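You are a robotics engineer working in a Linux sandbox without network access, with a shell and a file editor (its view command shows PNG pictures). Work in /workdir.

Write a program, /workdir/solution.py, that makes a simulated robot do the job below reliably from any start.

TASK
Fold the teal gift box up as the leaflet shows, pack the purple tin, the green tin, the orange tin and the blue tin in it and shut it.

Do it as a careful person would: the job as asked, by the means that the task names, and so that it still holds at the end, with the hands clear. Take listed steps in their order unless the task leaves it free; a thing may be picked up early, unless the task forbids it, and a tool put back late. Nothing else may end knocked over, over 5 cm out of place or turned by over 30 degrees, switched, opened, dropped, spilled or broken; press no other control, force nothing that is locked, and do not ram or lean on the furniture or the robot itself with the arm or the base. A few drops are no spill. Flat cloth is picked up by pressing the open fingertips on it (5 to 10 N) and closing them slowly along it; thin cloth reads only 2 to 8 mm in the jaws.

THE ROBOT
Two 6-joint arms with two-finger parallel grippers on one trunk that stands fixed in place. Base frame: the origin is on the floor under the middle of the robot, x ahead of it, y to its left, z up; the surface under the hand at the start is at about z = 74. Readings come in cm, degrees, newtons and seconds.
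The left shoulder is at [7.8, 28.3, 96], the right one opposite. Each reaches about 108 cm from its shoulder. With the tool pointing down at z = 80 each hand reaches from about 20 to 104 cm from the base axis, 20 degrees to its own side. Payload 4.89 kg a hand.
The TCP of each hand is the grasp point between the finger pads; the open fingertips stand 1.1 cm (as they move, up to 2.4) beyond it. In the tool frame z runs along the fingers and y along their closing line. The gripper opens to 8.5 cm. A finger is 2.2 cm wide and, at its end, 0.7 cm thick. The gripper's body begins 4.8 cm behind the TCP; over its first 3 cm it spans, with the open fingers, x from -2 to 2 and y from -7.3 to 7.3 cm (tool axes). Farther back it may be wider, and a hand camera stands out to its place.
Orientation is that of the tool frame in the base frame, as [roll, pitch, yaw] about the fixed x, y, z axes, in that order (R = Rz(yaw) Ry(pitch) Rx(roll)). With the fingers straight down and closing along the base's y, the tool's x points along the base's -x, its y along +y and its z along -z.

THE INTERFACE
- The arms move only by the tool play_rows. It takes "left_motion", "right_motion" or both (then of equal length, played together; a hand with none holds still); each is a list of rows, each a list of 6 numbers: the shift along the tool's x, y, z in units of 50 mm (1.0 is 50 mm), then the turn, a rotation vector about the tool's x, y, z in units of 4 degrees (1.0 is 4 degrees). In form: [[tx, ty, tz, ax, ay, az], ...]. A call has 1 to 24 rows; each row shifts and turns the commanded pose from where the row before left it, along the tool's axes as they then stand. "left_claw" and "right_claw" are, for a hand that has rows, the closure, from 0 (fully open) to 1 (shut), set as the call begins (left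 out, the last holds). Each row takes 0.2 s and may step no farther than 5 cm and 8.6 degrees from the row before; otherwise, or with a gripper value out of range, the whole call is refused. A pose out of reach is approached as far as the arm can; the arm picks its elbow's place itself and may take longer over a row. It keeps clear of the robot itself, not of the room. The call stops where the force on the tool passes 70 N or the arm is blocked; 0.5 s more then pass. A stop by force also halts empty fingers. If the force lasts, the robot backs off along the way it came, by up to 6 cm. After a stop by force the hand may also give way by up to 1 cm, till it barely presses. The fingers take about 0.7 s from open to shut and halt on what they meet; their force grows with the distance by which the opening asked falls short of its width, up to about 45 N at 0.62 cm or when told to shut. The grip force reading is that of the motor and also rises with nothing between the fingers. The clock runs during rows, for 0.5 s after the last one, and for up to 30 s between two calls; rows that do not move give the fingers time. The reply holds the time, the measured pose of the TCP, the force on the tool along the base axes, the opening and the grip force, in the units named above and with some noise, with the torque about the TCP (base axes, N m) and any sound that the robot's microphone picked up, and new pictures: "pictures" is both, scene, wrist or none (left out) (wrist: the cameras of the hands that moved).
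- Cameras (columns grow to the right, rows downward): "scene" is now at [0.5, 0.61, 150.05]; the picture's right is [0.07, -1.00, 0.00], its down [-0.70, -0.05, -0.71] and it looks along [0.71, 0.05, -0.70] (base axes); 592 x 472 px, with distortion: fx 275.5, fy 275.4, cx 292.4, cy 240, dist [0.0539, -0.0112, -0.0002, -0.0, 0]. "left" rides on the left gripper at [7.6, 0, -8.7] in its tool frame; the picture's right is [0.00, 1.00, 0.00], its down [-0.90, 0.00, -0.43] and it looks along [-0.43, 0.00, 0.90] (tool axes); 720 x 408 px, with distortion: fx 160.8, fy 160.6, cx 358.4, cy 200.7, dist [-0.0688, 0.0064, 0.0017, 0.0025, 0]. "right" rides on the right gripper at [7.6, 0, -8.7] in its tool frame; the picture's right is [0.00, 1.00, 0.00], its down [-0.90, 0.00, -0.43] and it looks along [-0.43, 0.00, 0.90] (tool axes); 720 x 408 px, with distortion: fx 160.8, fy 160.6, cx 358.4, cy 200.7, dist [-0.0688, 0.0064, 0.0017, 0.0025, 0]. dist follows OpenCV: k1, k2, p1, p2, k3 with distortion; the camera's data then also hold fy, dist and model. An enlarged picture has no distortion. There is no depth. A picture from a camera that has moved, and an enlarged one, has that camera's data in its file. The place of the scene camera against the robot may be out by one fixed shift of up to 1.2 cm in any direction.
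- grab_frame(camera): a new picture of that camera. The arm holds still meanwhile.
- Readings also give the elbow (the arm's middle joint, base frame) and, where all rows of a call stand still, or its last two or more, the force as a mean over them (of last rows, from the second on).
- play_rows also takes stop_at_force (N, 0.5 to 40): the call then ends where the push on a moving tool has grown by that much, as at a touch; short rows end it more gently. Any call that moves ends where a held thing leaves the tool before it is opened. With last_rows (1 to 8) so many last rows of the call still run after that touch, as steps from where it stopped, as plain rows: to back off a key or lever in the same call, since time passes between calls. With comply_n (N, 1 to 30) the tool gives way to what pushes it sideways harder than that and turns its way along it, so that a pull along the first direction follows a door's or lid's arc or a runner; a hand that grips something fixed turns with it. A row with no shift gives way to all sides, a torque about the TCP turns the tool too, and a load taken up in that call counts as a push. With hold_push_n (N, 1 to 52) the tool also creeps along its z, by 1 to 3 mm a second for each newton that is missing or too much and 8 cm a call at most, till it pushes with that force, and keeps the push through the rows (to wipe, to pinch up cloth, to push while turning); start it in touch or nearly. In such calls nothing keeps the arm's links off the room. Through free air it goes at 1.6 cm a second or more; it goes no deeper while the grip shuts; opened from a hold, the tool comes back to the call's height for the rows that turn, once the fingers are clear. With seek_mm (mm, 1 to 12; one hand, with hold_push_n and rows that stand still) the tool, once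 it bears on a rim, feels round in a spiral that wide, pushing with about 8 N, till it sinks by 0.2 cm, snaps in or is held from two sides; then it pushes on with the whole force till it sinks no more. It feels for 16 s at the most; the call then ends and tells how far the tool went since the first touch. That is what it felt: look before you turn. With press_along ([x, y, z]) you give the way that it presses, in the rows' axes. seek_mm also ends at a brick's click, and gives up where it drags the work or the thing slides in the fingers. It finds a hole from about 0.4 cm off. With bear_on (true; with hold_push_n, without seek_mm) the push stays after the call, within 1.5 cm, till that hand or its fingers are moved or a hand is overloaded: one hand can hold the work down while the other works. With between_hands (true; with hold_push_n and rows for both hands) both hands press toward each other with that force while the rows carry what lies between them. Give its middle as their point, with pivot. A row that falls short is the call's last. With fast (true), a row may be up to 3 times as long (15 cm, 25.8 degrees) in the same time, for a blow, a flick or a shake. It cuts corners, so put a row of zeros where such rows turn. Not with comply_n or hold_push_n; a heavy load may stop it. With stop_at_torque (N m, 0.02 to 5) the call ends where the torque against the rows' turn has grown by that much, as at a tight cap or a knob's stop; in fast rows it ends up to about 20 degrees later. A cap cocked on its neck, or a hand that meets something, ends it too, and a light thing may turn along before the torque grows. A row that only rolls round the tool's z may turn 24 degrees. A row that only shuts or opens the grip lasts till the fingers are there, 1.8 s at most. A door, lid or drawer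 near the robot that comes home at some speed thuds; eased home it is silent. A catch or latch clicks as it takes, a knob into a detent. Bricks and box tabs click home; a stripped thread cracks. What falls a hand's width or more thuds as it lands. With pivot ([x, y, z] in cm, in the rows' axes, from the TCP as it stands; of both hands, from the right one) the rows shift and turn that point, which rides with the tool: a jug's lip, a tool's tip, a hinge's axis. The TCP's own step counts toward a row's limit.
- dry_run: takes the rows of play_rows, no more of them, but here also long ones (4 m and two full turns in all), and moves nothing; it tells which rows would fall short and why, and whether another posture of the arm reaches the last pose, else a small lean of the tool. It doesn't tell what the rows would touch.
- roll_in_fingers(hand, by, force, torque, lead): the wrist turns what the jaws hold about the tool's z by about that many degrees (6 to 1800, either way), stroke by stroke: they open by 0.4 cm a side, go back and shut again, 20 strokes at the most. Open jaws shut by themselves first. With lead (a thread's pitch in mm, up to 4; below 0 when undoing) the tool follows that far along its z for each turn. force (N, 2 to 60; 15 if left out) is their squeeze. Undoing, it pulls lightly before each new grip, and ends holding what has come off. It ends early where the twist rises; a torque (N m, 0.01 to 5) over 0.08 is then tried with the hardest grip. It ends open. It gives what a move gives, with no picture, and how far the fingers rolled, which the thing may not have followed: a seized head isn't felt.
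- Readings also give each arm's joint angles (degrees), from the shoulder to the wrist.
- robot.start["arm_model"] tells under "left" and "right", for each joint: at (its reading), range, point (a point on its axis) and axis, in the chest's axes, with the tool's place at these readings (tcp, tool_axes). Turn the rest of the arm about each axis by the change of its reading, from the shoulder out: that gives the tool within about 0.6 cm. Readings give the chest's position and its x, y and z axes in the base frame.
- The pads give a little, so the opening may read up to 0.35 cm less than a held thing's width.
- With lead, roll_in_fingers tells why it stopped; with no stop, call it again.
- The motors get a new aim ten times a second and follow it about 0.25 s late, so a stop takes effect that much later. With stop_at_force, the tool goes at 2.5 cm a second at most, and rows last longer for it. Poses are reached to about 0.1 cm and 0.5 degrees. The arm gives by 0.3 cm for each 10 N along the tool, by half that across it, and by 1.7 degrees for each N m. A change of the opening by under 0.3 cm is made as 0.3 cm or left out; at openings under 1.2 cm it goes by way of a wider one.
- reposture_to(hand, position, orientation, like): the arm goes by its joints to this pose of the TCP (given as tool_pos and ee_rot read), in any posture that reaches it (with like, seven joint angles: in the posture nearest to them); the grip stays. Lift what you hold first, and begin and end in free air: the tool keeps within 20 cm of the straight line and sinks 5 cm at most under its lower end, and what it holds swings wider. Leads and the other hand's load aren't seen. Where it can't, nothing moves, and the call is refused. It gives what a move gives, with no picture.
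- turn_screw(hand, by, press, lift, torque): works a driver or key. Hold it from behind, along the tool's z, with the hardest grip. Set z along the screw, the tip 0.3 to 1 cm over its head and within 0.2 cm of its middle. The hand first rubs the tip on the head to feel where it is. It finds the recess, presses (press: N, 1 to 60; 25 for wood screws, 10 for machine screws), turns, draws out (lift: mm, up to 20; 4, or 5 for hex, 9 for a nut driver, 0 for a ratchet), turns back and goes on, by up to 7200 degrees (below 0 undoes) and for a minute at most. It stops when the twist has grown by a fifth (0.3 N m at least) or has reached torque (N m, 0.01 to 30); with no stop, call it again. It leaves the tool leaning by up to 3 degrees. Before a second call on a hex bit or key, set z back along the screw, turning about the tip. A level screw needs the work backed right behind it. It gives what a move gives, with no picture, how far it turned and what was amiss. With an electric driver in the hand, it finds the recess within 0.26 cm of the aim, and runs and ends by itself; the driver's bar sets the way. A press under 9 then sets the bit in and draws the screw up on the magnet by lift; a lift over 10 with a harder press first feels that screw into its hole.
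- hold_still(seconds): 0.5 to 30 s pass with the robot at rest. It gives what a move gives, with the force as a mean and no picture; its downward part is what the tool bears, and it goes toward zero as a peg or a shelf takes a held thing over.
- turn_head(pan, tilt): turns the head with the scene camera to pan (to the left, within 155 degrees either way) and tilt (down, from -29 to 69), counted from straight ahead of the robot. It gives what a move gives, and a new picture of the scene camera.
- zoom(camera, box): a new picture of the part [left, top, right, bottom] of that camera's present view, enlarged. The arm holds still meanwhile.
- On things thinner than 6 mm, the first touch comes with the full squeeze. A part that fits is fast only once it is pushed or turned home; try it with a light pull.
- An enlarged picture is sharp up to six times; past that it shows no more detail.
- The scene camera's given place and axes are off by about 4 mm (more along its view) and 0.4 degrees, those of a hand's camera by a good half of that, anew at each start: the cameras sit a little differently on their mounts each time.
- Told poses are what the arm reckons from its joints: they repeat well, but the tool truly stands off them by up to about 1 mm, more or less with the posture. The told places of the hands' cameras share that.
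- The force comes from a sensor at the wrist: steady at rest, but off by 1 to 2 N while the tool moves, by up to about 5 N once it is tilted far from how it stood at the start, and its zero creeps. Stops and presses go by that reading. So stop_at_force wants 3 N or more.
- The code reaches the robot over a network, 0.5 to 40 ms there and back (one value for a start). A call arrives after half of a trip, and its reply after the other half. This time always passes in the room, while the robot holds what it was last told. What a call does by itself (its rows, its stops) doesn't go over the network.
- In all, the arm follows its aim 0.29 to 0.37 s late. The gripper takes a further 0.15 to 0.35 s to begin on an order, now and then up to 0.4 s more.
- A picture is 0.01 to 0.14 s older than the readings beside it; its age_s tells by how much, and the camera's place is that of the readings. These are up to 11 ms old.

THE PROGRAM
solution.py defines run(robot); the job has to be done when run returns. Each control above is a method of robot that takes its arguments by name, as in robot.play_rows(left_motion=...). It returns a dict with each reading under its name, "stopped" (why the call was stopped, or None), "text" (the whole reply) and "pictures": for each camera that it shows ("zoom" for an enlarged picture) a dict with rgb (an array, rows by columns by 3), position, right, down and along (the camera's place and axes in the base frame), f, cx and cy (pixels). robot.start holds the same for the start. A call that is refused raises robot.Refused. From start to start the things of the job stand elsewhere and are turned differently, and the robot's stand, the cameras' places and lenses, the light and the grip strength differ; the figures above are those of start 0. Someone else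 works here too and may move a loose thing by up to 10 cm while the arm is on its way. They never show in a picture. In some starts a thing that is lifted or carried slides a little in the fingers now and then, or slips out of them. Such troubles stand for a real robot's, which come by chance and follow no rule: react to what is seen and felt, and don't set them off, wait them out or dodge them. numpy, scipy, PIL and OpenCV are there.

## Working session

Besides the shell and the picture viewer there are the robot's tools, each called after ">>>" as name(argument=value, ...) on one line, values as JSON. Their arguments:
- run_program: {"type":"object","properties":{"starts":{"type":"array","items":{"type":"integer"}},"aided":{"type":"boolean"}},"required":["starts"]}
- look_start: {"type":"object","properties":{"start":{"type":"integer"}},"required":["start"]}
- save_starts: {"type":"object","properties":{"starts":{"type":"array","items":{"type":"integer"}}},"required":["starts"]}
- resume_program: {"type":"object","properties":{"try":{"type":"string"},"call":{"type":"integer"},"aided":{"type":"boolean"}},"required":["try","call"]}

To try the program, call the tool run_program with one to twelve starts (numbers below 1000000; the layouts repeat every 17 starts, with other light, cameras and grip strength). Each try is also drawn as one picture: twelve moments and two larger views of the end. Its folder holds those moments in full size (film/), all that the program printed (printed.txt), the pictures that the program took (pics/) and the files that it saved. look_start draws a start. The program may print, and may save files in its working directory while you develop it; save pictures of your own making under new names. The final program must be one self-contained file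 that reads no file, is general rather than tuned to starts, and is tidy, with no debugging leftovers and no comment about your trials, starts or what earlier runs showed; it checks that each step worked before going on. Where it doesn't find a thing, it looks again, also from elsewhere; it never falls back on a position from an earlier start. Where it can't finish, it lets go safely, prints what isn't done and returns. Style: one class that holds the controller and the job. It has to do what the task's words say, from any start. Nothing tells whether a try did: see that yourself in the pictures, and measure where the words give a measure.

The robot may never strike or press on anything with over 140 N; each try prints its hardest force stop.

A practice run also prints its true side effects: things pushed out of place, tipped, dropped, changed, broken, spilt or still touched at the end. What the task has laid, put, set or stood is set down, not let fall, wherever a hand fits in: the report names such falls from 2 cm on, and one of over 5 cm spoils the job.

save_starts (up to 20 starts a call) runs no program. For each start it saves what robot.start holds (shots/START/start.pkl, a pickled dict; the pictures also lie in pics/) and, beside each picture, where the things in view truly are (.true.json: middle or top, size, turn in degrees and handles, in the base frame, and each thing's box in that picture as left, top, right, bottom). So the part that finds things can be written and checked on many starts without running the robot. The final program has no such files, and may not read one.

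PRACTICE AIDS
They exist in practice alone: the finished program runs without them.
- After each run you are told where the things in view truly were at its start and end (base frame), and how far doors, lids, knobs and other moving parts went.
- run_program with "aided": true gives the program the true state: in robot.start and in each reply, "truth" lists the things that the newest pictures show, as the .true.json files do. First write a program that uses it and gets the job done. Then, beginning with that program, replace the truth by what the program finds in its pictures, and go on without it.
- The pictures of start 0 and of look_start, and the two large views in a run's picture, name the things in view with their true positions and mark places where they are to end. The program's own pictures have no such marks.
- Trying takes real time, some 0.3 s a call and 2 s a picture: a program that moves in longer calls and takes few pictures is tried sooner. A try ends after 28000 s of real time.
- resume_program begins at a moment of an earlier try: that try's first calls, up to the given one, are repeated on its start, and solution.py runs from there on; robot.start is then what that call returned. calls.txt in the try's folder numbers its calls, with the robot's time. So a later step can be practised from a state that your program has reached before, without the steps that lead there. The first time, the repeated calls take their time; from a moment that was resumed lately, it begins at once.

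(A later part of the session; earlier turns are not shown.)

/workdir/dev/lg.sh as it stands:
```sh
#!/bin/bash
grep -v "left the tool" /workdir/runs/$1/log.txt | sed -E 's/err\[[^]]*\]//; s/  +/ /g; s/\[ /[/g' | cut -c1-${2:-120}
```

```bash
cd /workdir; grep -n "WALL_HEIGHT" dev/p1.py; for s in 43 48 257 38 337 41; do echo "== $s"; grep -E "look.*FW|TROUBLE|crack F" runs/123_start$s/log.txt | sed -E 's/look \[[^]]*\] err\[[^]]*\]//; s/\[([0-9]+) [0-9]+s\]/\1/; s/ (nS|fS|nFe|fFe|nBe|fBe)[-0-9\/]+//g' | cut -c1-60 | head -9 | tr '\n' ';'; echo; done; dev/lg.sh 123_start48 130 | sed -n '/FW104/,+32p' | cut -c1-110
```

```text
25:CARD, WALL_HEIGHT = 0.27, 4.62
== 43
145  s0.81 FW57/61 WT36/7 IW26/56;164  s0.77 FW56/61 WT35/2 IW24/56;187  s0.65 FW60/61 WT45/1 IW30/56;210  s0.65 FW60/61 WT36/1 IW24/56;233  s0.64 FW60/61 WT45/1 IW30/56;233 TROUBLE ['fold_tray:1319', 'fold_front:1308'] RuntimeErr;269  s0.79 FW56/61 WT35/1 IW24/56;297  s0.81 FW52/57 WT54/25 IW48/76;327  s0.80 FW51/56 WT56/28 IW48/76;
== 48
61 crack FAIL F [ 0.40  0.11 -0.20];106  s0.79 FW60/60 WT9/5 IW11/16;130  s0.72 FW73/64 WT0/2 IW0/16;140 crack FAIL F [ 0.20  0.20 -0.50];142  s0.72 FW73/64 WT0/2 IW0/16;152 crack FAIL F [ 0.31 -0.29  0.10];154  s0.73 FW73/64 WT0/2 IW0/16;164 crack FAIL F [ 0.10  0.00 -0.30];166  s0.73 FW73/64 WT0/2 IW0/16;
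== 257
171  s0.82 FW60/60 WT9/6 IW11/15;196  s0.80 FW66/65 WT9/6 IW10/14;220  s0.80 FW66/66 WT9/6 IW10/14;244  s0.81 FW66/66 WT9/4 IW9/14;269  s0.81 FW66/66 WT9/4 IW9/14;269 TROUBLE ['fold_tray:1319', 'fold_front:1308'] RuntimeErr;
== 38
121  s0.82 FW60/60 WT9/6 IW11/14;145  s0.73 FW17/64 WT90/6 IW75/14;156  s0.73 FW17/64 WT90/6 IW75/14;167  s0.74 FW17/64 WT90/6 IW75/14;178  s0.73 FW18/64 WT90/6 IW75/14;178 TROUBLE ['fold_tray:1319', 'fold_front:1308'] RuntimeErr;184  s0.82 FW13/64 WT90/6 IW74/14;193  s0.73 FW13/64 WT90/6 IW74/14;201  s0.72 FW26/63 WT90/6 IW74/14;
== 337
61 crack FAIL F [ 0.50  0.11 -0.30];119  s0.82 FW60/60 WT9/4 IW8/13;155  s0.81 FW61/65 WT27/36 IW18/32;189  s0.82 FW67/66 WT29/53 IW84/60;217  s0.82 FW63/65 WT54/52 IW59/62;
== 41
145 crack FAIL F [-0.60 -0.50 -0.10];216  s0.78 FW90/90 WT-3/70 IW100/107;
[102 230s] l tip [0.18 -8.36 4.88] F [-5.78 -0.03 41.35] w0.00 nS70 fS70 nFe151 fFe150 FW104 WT9 IW16
[103 233s] held 3 F [-4.95 4.14 40.02] nS66 fS65 nFe149 FW107 WT6
[106 239s] look [70.66 7.13 270.98] s0.79 FW60/60 WT9/5 IW11/16
[107 245s] l tip [0.03 -19.75 2.17] F [0.00 0.00 0.30] w0.00 nS68 fS68 nFe92 fFe92 FW60
[109 252s] l tip [-0.05 -7.47 7.00] F [-0.56 -2.08 1.38] w0.00 nFe112 fFe112 FW98 WT10 IW23
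[110 254s] l tip [0.03 -7.82 6.23] F [0.54 -1.09 5.41] w0.00 nFe114 fFe114 WT13 IW26
[111 255s] l tip [0.06 -8.34 5.71] F [0.19 -1.20 6.63] w0.00 nFe118 fFe118 IW24
[112 258s] l tip [0.09 -8.02 4.74] F [-8.29 2.21 38.36] w0.00 nS63 fS63 nFe154 fFe154 FW110 WT9 IW16
[113 262s] held 3 F [-6.91 6.86 36.58] nS58 fS58 FW113 WT6
[115 268s] l tip [-0.04 -14.22 8.53] F [1.42 -1.18 -1.10] w7.53 nS68 fS68 nFe92 fFe92 FW64 WT5
[116 271s] l tip [0.03 -6.68 6.14] F [0.95 -2.98 -1.80] w7.53 FW80
[117 273s] l tip [0.03 -7.13 5.60] F [1.28 -1.73 -1.96] w5.83 FW82
[120 278s] l tip [-0.02 -7.66 4.94] F [1.45 -2.78 -0.80] w4.19 WT-1 IW11
[121 280s] l tip [0.02 -7.12 4.23] F [0.70 -2.35 -1.83] w4.19 FW84
[122 282s] l tip [0.03 -6.93 3.23] F [0.14 -1.24 -0.01] w4.19 FW87
[123 284s] l tip [-0.03 -7.06 2.49] F [0.48 -0.93 0.60] w3.81 
[124 285s] l tip [0.05 -7.20 2.09] F [-0.08 -0.57 0.70] w3.41 
[125 287s] l tip [0.07 -7.42 1.99] F [-0.63 -1.01 10.52] w3.04 
[126 289s] l tip [0.11 -7.44 1.92] F [-6.40 -1.70 31.68] w3.07 
[127 290s] l tip [0.11 -7.57 1.78] F [-6.13 -5.25 28.80] w4.65 FW75 WT8 IW26
[130 294s] look [70.67 7.16 271.03] s0.72 FW73/64 WT0/2 IW0/16
[131 298s] l tip [-0.02 -19.22 0.71] F [0.60 -0.15 0.05] w0.00 FW64 WT2 IW16
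[132 300s] l tip [0.04 -19.22 0.00] F [0.15 -0.16 4.49] w0.00 
[133 303s] l tip [0.13 -18.20 -0.01] F [0.55 -3.99 5.84] w0.00 
[134 305s] l tip [0.13 -17.62 -0.01] F [0.57 -5.35 7.58] w0.00 
[135 307s] l tip [0.16 -16.96 -0.02] F [-0.61 -4.25 6.74] w0.00 FW69
[136 309s] l tip [0.15 -16.43 -0.01] F [0.30 -6.21 8.34] w0.00 FW72
[137 311s] l tip [0.15 -15.87 0.00] F [-0.34 -5.12 6.73] w0.00 FW76
[138 313s] l tip [0.14 -15.18 -0.03] F [-0.80 -5.06 6.69] w0.00 FW81
[139 315s] l tip [0.02 -13.74 3.12] F [0.12 -0.60 -0.34] w0.00 FW76
[140 316s] crack FAIL F [0.20 0.20 -0.50]
[142 318s] look [70.66 7.15 271.07] s0.72 FW73/64 WT0/2 IW0/16
[143 322s] l tip [0.09 -19.21 0.73] F [0.94 -0.39 -0.24] w0.00 FW64
```

```bash
cd /workdir; cp solution.py dev/old/debug_last.py; cp dev/old/final_v3.py solution.py; wc -l solution.py; diff dev/p4.py dev/old/v5/p4.py; for f in p1 p2 p3 p5; do diff dev/$f.py dev/old/v5/$f.py >/dev/null && echo same $f; done
```

```text
1515 solution.py
110,113c110
<         """Lift the front wall by the inner wall's edge, curl that over the ears and press the wall's top flat.
< 
<         The edge clings to the fingers, so they rise with it: bent too far, its crease would give before the top's.
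<         """
---
>         """Lift the front wall by the inner wall's edge, curl that over the ears and press the wall's top flat."""
119,120c116,117
<         steps = ((5, 42, 1.5), (15, 42, 1.5), (30, 40, 1.6), (45, 35, 1.7), (60, 28, 1.9),
<                  (75, 20, 2), (88, 15, 1.8), (90, 30, 1.6), (90, 50, 1.4))
---
>         steps = ((5, 42, 2), (15, 42, 2.3), (30, 40, 2.3), (45, 35, 2.3), (60, 28, 2.2),
>                  (75, 20, 2), (88, 15, 1.8), (90, 30, 1.6), (90, 50, 1.4), (90, 70, 1.3))
122,123c119,120
<         for y, z in ((-8.12, 5.95), (-8.64, 5.3), (-8.68, 2.9)):
<             self.go(hand, self.finger((0, y + inward, z), -UP, -Y), step=0.3, rest=2)
---
>         pressing = [self.finger((0, y + inward, z), -UP, -Y) for y, z in ((-8.1, 5.7), (-8.62, 5.1), (-8.68, 2.9))]
>         self.go(hand, *pressing, step=0.3, rest=2)
125c122
<         flat = -0.6 < self.tip(hand)[2] - self.table - WALL_HEIGHT < 0.2
---
>         flat = self.tip(hand)[2] < self.table + WALL_HEIGHT + 0.2
same p1
same p2
same p3
same p5
```

```bash
cd /workdir; cat dev/old/v5/p4.py
```

```text
    # ---------------------------------------------------------------- folding

    def crack(self, hand, hinge, out, length, push, arc=40):
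        """Lever a flat panel off the table by its cut edge. Gives the hinge as felt, or None if it slips off."""
        camera = self.own_end(hand) if out[0] else -X
        down = 7

        def pad(radius, z):
            return self.finger(hinge + out * (radius + PAD_THICKNESS) + UP * (z - CARD / 2), -UP, camera)

        self.travel(hand, pad(length + 0.7, 0.7), 7, opening=0, rest=2)
        free = self.force(hand)
        self.go(hand, pad(length + 0.7, -0.2), step=0.25, rest=2)
        for tries in range(6):
            force = self.force(hand) - free
            if force @ out > push - 2 and force[2] > down / 2:
                break
            deeper = -UP * np.clip((down - force[2]) / ARM_STIFFNESS, -0.3, 0.4)
            inward = -self.box_axes() @ out * (np.clip((push - force @ out) / 22, -0.3, 0.6) if tries else 1.1)
            tip, axes = self.aimed_tip(hand)
            self.go(hand, (tip + deeper, axes), (tip + deeper + inward, axes), step=0.15, rest=2)
        felt = (self.to_box(self.tip(hand)) - hinge) @ out - PAD_THICKNESS - length + 0.15
        start, axes = self.aimed_tip(hand)
        start[2] = self.tip(hand)[2]
        swing = [slope(out, angle)[0] * (length - 0.1 * min(1, angle / 20)) - out * length
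                 for angle in np.linspace(0, arc, 5)]
        self.go(hand, *[(start + self.box_axes() @ by, axes) for by in swing], rest=2)
        if (self.force(hand) - free) @ out > 4:
            return hinge + out * felt
        self.shift(hand, self.box_axes() @ (out * 3 + UP))
        return None

    def get_under(self, hand, hinge, out, length, camera, scoop):
        """Bring the fingers' narrow side under the edge of a panel that stands a little off the table."""
        def edge_on(radius, z):
            return self.finger(hinge + out * (radius + PAD_HALF_WIDTH) + UP * (z - CARD / 2), -UP, camera)

        if self.tip(hand)[2] > self.table + 6:
            self.travel(hand, edge_on(length + 1, 2.2), 7, opening=0)
        else:
            self.go(hand, (edge_on(length + 1, 2.2)[0], self.aim[hand][1]), edge_on(length + 1, 2.2))
        self.go(hand, *[edge_on(length + more, 0.15) for more in (0.5, -0.3, -0.9)], edge_on(length - scoop, 0.65))

    def fold_over(self, hand, name, at, top, seconds, firm=0, push=21):
        """Lift a panel off the table and bend it so far over that it springs back to where it belongs."""
        _, hinge, out, outline = PANELS[name]
        length = ((np.array(outline) - hinge) @ out).max()
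        hinge, out = np.array([*hinge, CARD / 2]) + at * Y, np.array([*out, 0.0])
        free = self.force(hand)
        if self.folds[name] < 12:
            hinge = self.crack(hand, hinge, out, length, push)
            if hinge is None:
                return
        camera = -X if out[0] else self.own_end(hand)

        def holding(angle):
            return self.finger(beside(hinge, out, angle, length), -UP, camera)

        if name.endswith('side'):
            hinge = hinge - 2 * Y
        self.get_under(hand, hinge, out, length, camera, 1.0)
        self.go(hand, *map(holding, np.linspace(45, top, 9)), rest=2)
        while firm and top < 160 and np.linalg.norm(self.force(hand) - free) < firm:
            top += 4
            self.go(hand, holding(top), rest=2)
        felt = np.linalg.norm(self.force(hand) - free) > 2
        self.folds[name] = top * (0.57 if seconds else 0.5) if felt else 15.0
        if seconds:
            self.wait(seconds)
        self.go(hand, *map(holding, np.linspace(top, 55, 6)))
        self.shift(hand, self.box_axes() @ (out * 0.5 + UP * 4))

    def fold_ear(self, hand, name, top, lean):
        """Sweep an ear round its upright hinge, with the fingertips low and leading."""
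        side, _, out, outline = PANELS[name]
        outward, onward = np.sign(outline[0][0]) * X, np.array([*out, 0.0])
        hinge = outward * (8.1 + 1.2 * cos(self.folds[side]) / sin(self.folds[side])) + onward * 8.4 + UP * 1.2

        def behind_ear(angle, gap=0.0, up=0.0):
            along, behind = onward * cos(angle) - outward * sin(angle), outward * cos(angle) + onward * sin(angle)
            axes = tool_axes(leaning(behind, lean), -X)
            half = PAD_HALF_WIDTH * abs(behind @ axes[:, 0]) + 1.25 * abs(behind @ axes[:, 1])
            return self.finger(hinge + along * 4 + behind * (half + CARD / 2 + gap) + UP * up, axes[:, 2])

        self.travel(hand, behind_ear(-5, 1.2), 7, opening=0)
        self.go(hand, *map(behind_ear, np.linspace(-5, top, 15)), rest=2)
        self.wait(3)
        self.go(hand, *map(behind_ear, np.linspace(top, 65, 7)), behind_ear(65, up=5))
        self.folds[name] = top * 0.55

    def fold_until(self, hand, name, least, fold, *arguments, **options):
        """Make a fold, and again for as long as a look shows that it stands at less than it should."""
        tries = 0
        while self.folds[name] < least:
            if tries == 4:
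                raise RuntimeError(f"the {name} doesn't stay folded")
            tries += 1
            with suppress(RuntimeError):
                fold(hand, name, *arguments, **options)
            self.stand_by(hand)
            self.look(name)

    def on_inner_wall(self, wall, bend, overlap):
        """The fingers' pose behind the inner wall, for the front wall's angle and the bend above it."""
        top = np.array([0, -8.65, CARD / 2]) + 4.35 * slope(-Y, wall)[0] + 0.6 * slope(-Y, wall + 0.6 * bend)[0]
        return self.finger(beside(top, -Y, wall + bend, 4.2, overlap), -UP, -Y)

    def raise_front(self, inward):
        """Lift the front wall by the inner wall's edge, curl that over the ears and press the wall's top flat."""
        hand = self.front_hand
        if self.folds['wall top'] + self.folds['inner wall'] < 12:
            if self.crack(hand, np.array([0, -13.0, CARD / 2]), -Y, 4.8, 19, arc=42) is None:
                return False
        self.get_under(hand, np.array([0, -8.5, CARD / 2]), -Y, 9.15, -Y, 1.15)
        steps = ((5, 42, 2), (15, 42, 2.3), (30, 40, 2.3), (45, 35, 2.3), (60, 28, 2.2),
                 (75, 20, 2), (88, 15, 1.8), (90, 30, 1.6), (90, 50, 1.4), (90, 70, 1.3))
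        self.go(hand, *[self.on_inner_wall(*step) for step in steps], step=0.8, rest=2)
        pressing = [self.finger((0, y + inward, z), -UP, -Y) for y, z in ((-8.1, 5.7), (-8.62, 5.1), (-8.68, 2.9))]
        self.go(hand, *pressing, step=0.3, rest=2)
        self.wait(3)
        flat = self.tip(hand)[2] < self.table + WALL_HEIGHT + 0.2
        self.shift(hand, 9 * UP, step=1.5)
        return flat

    def roll_inner_wall(self):
        """Catch the front wall with one pad, and with the other turn the inner wall down and in at its very foot."""
        hand = self.front_hand

        def outer_pad(opening, lean, y, z, back=0):
            along = leaning(-Y, lean)
            return self.finger(np.array([0, y, z]) + slope(Y, lean)[0] * opening / 2 - along * back, along)

        arc = [np.array([-8.65, CARD / 2]) + 3.4 * np.array([-cos(angle), sin(angle)]) for angle in range(14, 80, 13)]
        self.travel(hand, outer_pad(7.5, 45, *arc[0], back=7), 11, opening=7.5)
        self.go(hand, *[outer_pad(7.5, 45, *point) for point in arc], step=1, rest=1)
        steps = ((5.8, 45, -9.2, 3.5), (4.2, 45, -9.1, 3.5), (4.2, 20, -9.1, 3.5), (4.2, 0, -9.0, 3.2),
                 (3.8, 0, -8.95, 2.5), (3.4, 0, -8.9, 2.0), (3.0, 0, -8.9, 1.5), (3.0, 0, -8.9, 0.45),
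                 (2.3, 0, -8.9, 0.45), (1.6, 0, -8.9, 0.5), (0.3, 0, -8.5, 0.6))
        for opening, lean, y, z in steps:
            self.go(hand, outer_pad(opening, lean, y, z), opening=opening, step=0.4, turn=5, rest=3)
            if np.linalg.norm(self.force(hand)) > 30:
                break
        flat = self.now[f'{hand}_width'] < 1.15
        self.shift(hand, 0, opening=4.5, rest=3)
        self.shift(hand, 8 * UP)
        return flat

    def press_tabs_home(self):
        hand = self.front_hand
        for x in (0, -4.5, 4.5):
            self.travel(hand, self.finger((x, -8.35, 5.4)), 7, opening=0, rest=3)
            self.go(hand, self.finger((x, -8.35, 3.0)), step=0.3, rest=4)
            self.go(hand, self.finger((x, -8.35, 6)), step=1)
            if self.clicks >= 2:
                return

    def fold_front(self):
        """Raise the front wall and roll the inner wall in over the ears, until both tabs have clicked."""
        guesses = [{'front wall': wall, 'wall top': min(0.6 * bend, 90), 'inner wall': bend - min(0.6 * bend, 90)}
                   for wall in np.arange(0, 91, 10.0) for bend in np.arange(0, 181, 15.0)]
        for _ in range(5):
            if self.clicks >= 2:
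                return
            with suppress(RuntimeError):
                bend = self.folds['wall top'] + self.folds['inner wall']
                raised = bend > 55 or self.raise_front(0.3 if self.folds['front wall'] > 30 else 0)
                if bend > 160 or raised and self.roll_inner_wall():
                    self.press_tabs_home()
            self.stand_by(self.front_hand)
            if self.clicks >= 2:
                self.folds.update({name: 90.0 for name in PANELS
                                   if name in guesses[0] or name.endswith(('side', 'front ear'))})
            self.look(guesses=guesses if self.clicks < 2 else ())
        if self.clicks < 2:
            raise RuntimeError("the inner wall's tabs don't click home")

    def fold_tray(self):
        """The leaflet's steps 2 to 5: the sides, the front ears, the front wall and the inner wall."""
        self.bring_to_work(0.55 if self.folds['near side'] < 12 else 1.5)
        self.stand_by(self.front_hand)
        self.hold_down(self.lid_hand, 0, 5.4, 48)
        for word in ('far', 'near'):
            self.fold_until(self.front_hand, f'{word} side', 72, self.fold_over, -0.5, 140, 8, firm=10.5, push=19)
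        for word in ('far', 'near'):
            self.fold_until(self.front_hand, f'{word} front ear', 65, self.fold_ear, 165, 13)
        self.fold_front()

    def fold_back_ears(self):
        self.bring_to_work(1.5)
        self.stand_by(self.lid_hand)
        self.hold_down(self.front_hand, 0, -1.9, 25)
        for word in ('near', 'far'):
            self.fold_until(self.lid_hand, f'{word} back ear', 70, self.fold_ear, 155, 7)

    def crease_lid(self):
        """Crease the lid's wings and flap while the table still backs them. The flap is left springy."""
        self.bring_to_work(1.5)
        self.stand_by(self.lid_hand)
        self.hold_down(self.front_hand, 0, 17.5, 48, lean=30)
        for word in ('far', 'near'):
            self.fold_until(self.lid_hand, f'{word} wing', 87, self.fold_over, 23, 167, 8)
        self.fold_until(self.lid_hand, 'flap', 35, self.fold_over, 0, 100, 0)

    def swing_lid_up(self, hand, name):
        """Pinch the near wing and swing the back wall upright, with the lid on it."""
        up_wing = slope(-X, self.folds['near wing'])[0]
        back = Y * cos(45) + up_wing * sin(45)
        rest = self.folds[name]

        def pinch(angle, away=0):
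            swing = turned(X * angle)
            tip = swing @ (np.array([-7.75, 13.85, 0]) + up_wing * 1.5 + back * away) + (0, 8.65, CARD / 2)
            return self.finger(tip, swing @ -back, swing @ Y)

        self.travel(hand, pinch(rest, 7), 7, opening=3.4)
        if not self.go(hand, pinch(rest), rest=2, stop_at_force=12):
            return
        self.go(hand, pinch(rest), opening=0, rest=4)
        with suppress(RuntimeError):
            if self.now[f'{hand}_width'] > CARD / 2:
                self.go(hand, *map(pinch, np.linspace(rest, 92, 12)), rest=5)
        self.go(hand, *map(pinch, (74, 66, 58, 50, 42)))
        self.go(hand, pinch(42), opening=3.4, rest=3)
        self.go(hand, pinch(42, 7))
        self.folds[name] = 31.0

    def fold_back_wall(self):
        self.stand_by(self.lid_hand)
        self.hold_down(self.front_hand, 2, -8.35, 10, lean=45, z=WALL_HEIGHT)
        self.fold_until(self.lid_hand, 'back wall', 18, self.swing_lid_up)

    # ---------------------------------------------------------------- packing and shutting

    def pack_tin(self, colour, hand, lean):
        """Carry a held tin to a free slot, over the open lid if it comes from that end, and stand it there."""
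        def rating(slot):
            room = min([np.linalg.norm(self.to_box(self.tins[other])[:2] - slot) for other in self.packed] + [5.3])
            return 20 * room + slot[1] * self.own_end(hand)[1] + slot[0] / 2

        x, y = max(SLOTS, key=rating)
        side = unit([-1, -np.sign(x * y), 0])
        place, axes = self.finger((x, y, CARD), leaning(side, lean), side)
        low = WALL_HEIGHT + HEADROOM
        above = np.array([*on_tin(place, axes)[:2], self.table + low]), axes
        start = self.to_box(self.tip(hand))
        if start[1] > 8:
            height = self.outline()[:, 2].max() - self.table + HEADROOM
            path = self.over(hand, (self.to_base((0, np.clip(start[1], 12, 23), height)), axes), height)
            path += [(self.to_base((x, 10, low)), axes), above]
        else:
            path = self.over(hand, above, low)
        path.append((on_tin(place, axes) + 2.7 * UP, axes))
        if self.go(hand, *path, carrying=True, step=3) and self.set_tin_down(hand, place, axes, 1.7):
            self.tins[colour] = place
            self.packed.add(colour)
        elif self.holds_tin(hand):
            raise RuntimeError(f'the {colour} tin finds nothing to stand on')
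        self.park(hand)

    def pack_tins(self):
        """Pack the tins one after the other, until a look shows them all in the tray, clear of its walls."""
        self.park(*HANDS)
        for _ in range(16):
            strays = self.look_in_tray()
            left = [colour for colour in TIN_HUES if colour not in self.packed]
            if not left:
                return
            if strays:
                colour = min(left, key=lambda colour: len(self.not_at[colour]))
                self.tins[colour] = strays[0]
            else:
                colour = left[0]
                self.look_for_tin(colour)
            held = self.pick_tin(colour)
            if held:
                (self.pack_tin if held[1] == PACKING_LEAN and not strays else self.set_aside)(colour, *held)
        raise RuntimeError("the tins can't all be packed")

    def on_front_wall(self, lean, sink):
        """A pose of shut fingers on the front wall's top, from which they can tip upright to overhang it."""
        along, under = slope(Y, lean - 90)
        return self.finger(np.array([2, -8.785, WALL_HEIGHT - sink]) - 0.45 * under, along, -Y)

    def behind_lid(self, wall, lid, length, lean, gap=0.0):
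        """The fingers' pose with a corner behind the lid, some length from its hinge, at these two folds."""
        along, behind = slope(Y, wall + lid)
        half = slope(Y, -lean)[0] * PAD_HALF_WIDTH
        hinge = np.array([-2, 8.65, CARD / 2]) + 4.35 * slope(Y, wall)[0]
        touch = hinge + along * length + behind * (CARD / 2 + gap)
        return self.finger(touch + half * np.sign(half @ behind), leaning(Y, lean), Y)

    def swing_lid_shut(self):
        """Swing the lid over from behind, while the other hand's finger turns the flap in behind the front wall."""
        hand, guide = self.lid_hand, self.front_hand
        wall, lid = self.folds['back wall'], self.folds['lid']

        def on_lid(*angles):
            return [self.behind_lid(90, angle, 9.8 + 0.015 * angle, 35) for angle in angles]

        height = self.outline()[:, 2].max() - self.table + 3
        if wall + lid < 60:
            self.travel(hand, self.behind_lid(wall, lid, 19, 45, 1.5), height, opening=0)
            steps = [(wall, lid, 14.8, 45, 1), ((wall + 55) / 2, lid, 14.8, 45), (55, lid, 14.3, 45),
                     (63, lid, 12, 43), (70, lid, 10, 40), (80, lid, 9.3, 35), (90, lid, 9.5, 35)]
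        else:
            self.travel(hand, self.behind_lid(wall, lid, 12, 35, 5), height, opening=0)
            steps = [(wall, lid, 9, 35, 1)] + [(angle, lid, 9, 35) for angle in np.linspace(wall, 90, 5)]
        self.go(hand, *[self.behind_lid(*step) for step in steps], step=2.5, rest=2)
        self.go(hand, *on_lid(*np.linspace(min(lid + 10, 68), 68, 8)), step=2.5, rest=2)
        self.go(guide, *[self.on_front_wall(lean, 0.8) for lean in (28, 21, 14, 7, 0)], rest=2)
        self.go(hand, *on_lid(73, 78, 83), step=0.3, rest=2)
        self.go(guide, *[self.on_front_wall(lean, 0.8) for lean in (7, 14, 21, 28)], self.on_front_wall(35, -7))
        self.go(hand, *on_lid(86, 89, 91), step=0.3, rest=4, stop_at_force=14)
        self.go(hand, *on_lid(88, 50))
        self.folds.update({'back wall': 87.0, 'lid': 93.0, 'flap': 88.0})

    def shut_lid(self):
        """Shut the lid on the packed tins, and see that it stays down with the hands clear."""
        guesses = [{'back wall': wall, 'lid': lid, 'flap': 88.0 if wall + lid > 162 else self.folds['flap']}
                   for wall in np.arange(7, 88, 8.0) for lid in np.arange(1, 99, 3.0) if -55 < lid - wall < 15]
        for _ in range(5):
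            self.look(guesses=guesses)
            if self.folds['back wall'] + self.folds['lid'] > 174:
                return
            if self.folds['back wall'] < 18:
                self.fold_back_wall()
                self.park(*HANDS)
            self.descend(self.front_hand, self.on_front_wall(35, -0.5), 9, 0)
            self.go(self.front_hand, self.on_front_wall(35, 0.7), step=0.6, rest=2)
            self.look()
            if np.linalg.norm(self.on_front_wall(35, 0.3)[0] - self.tip(self.front_hand)) < 1:
                self.swing_lid_shut()
            self.park(*HANDS)
            self.wait(5)
        raise RuntimeError("the lid doesn't stay shut")

    # ---------------------------------------------------------------- the whole job

    def let_go(self):
        """Put back a tin that is held, take the fingers off the box and park both hands."""
        for hand in HANDS:
            with suppress(RuntimeError, self.robot.Refused):
                self.release(hand)
                if self.holds_tin(hand):
                    place, axes = self.carried[hand], self.aim[hand][1]
                    self.travel(hand, (on_tin(place, axes) + 4 * UP, axes), self.clear_height(self.tip(hand), place))
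                    self.set_tin_down(hand, place, axes)
                elif self.now[f'{hand}_width'] > self.opening[hand] + CARD / 2:
                    self.shift(hand, 0, opening=self.now[f'{hand}_width'] + 2, rest=3)
                self.shift(hand, -6 * self.aim[hand][1][:, 2])
        with suppress(RuntimeError, self.robot.Refused):
            self.park(*HANDS)

    def attempt(self, step):
        """Take a step. Where it fails, let go, look at the box afresh and take the step again."""
        for failures in range(4):
            try:
                if failures and step != self.survey:
                    self.look()
                step()
                return True
            except (RuntimeError, ValueError, self.robot.Refused) as trouble:
                print(f'{step.__name__}: {trouble}')
                self.let_go()
        return False

    def run(self):
        steps = {
            'finding the blank': self.survey,
            'folding the sides and the front': self.fold_tray,
            'folding the back ears': self.fold_back_ears,
            "creasing the lid's wings and flap": self.crease_lid,
            'raising the back wall': self.fold_back_wall,
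            'packing the tins': self.pack_tins,
            'shutting the lid': self.shut_lid,
        }
        for done, step in enumerate(steps.values()):
            if not self.attempt(step):
                print(f"Not done: {', '.join(list(steps)[done:])}.")
                return
        print('The box is folded, packed and shut.')
```

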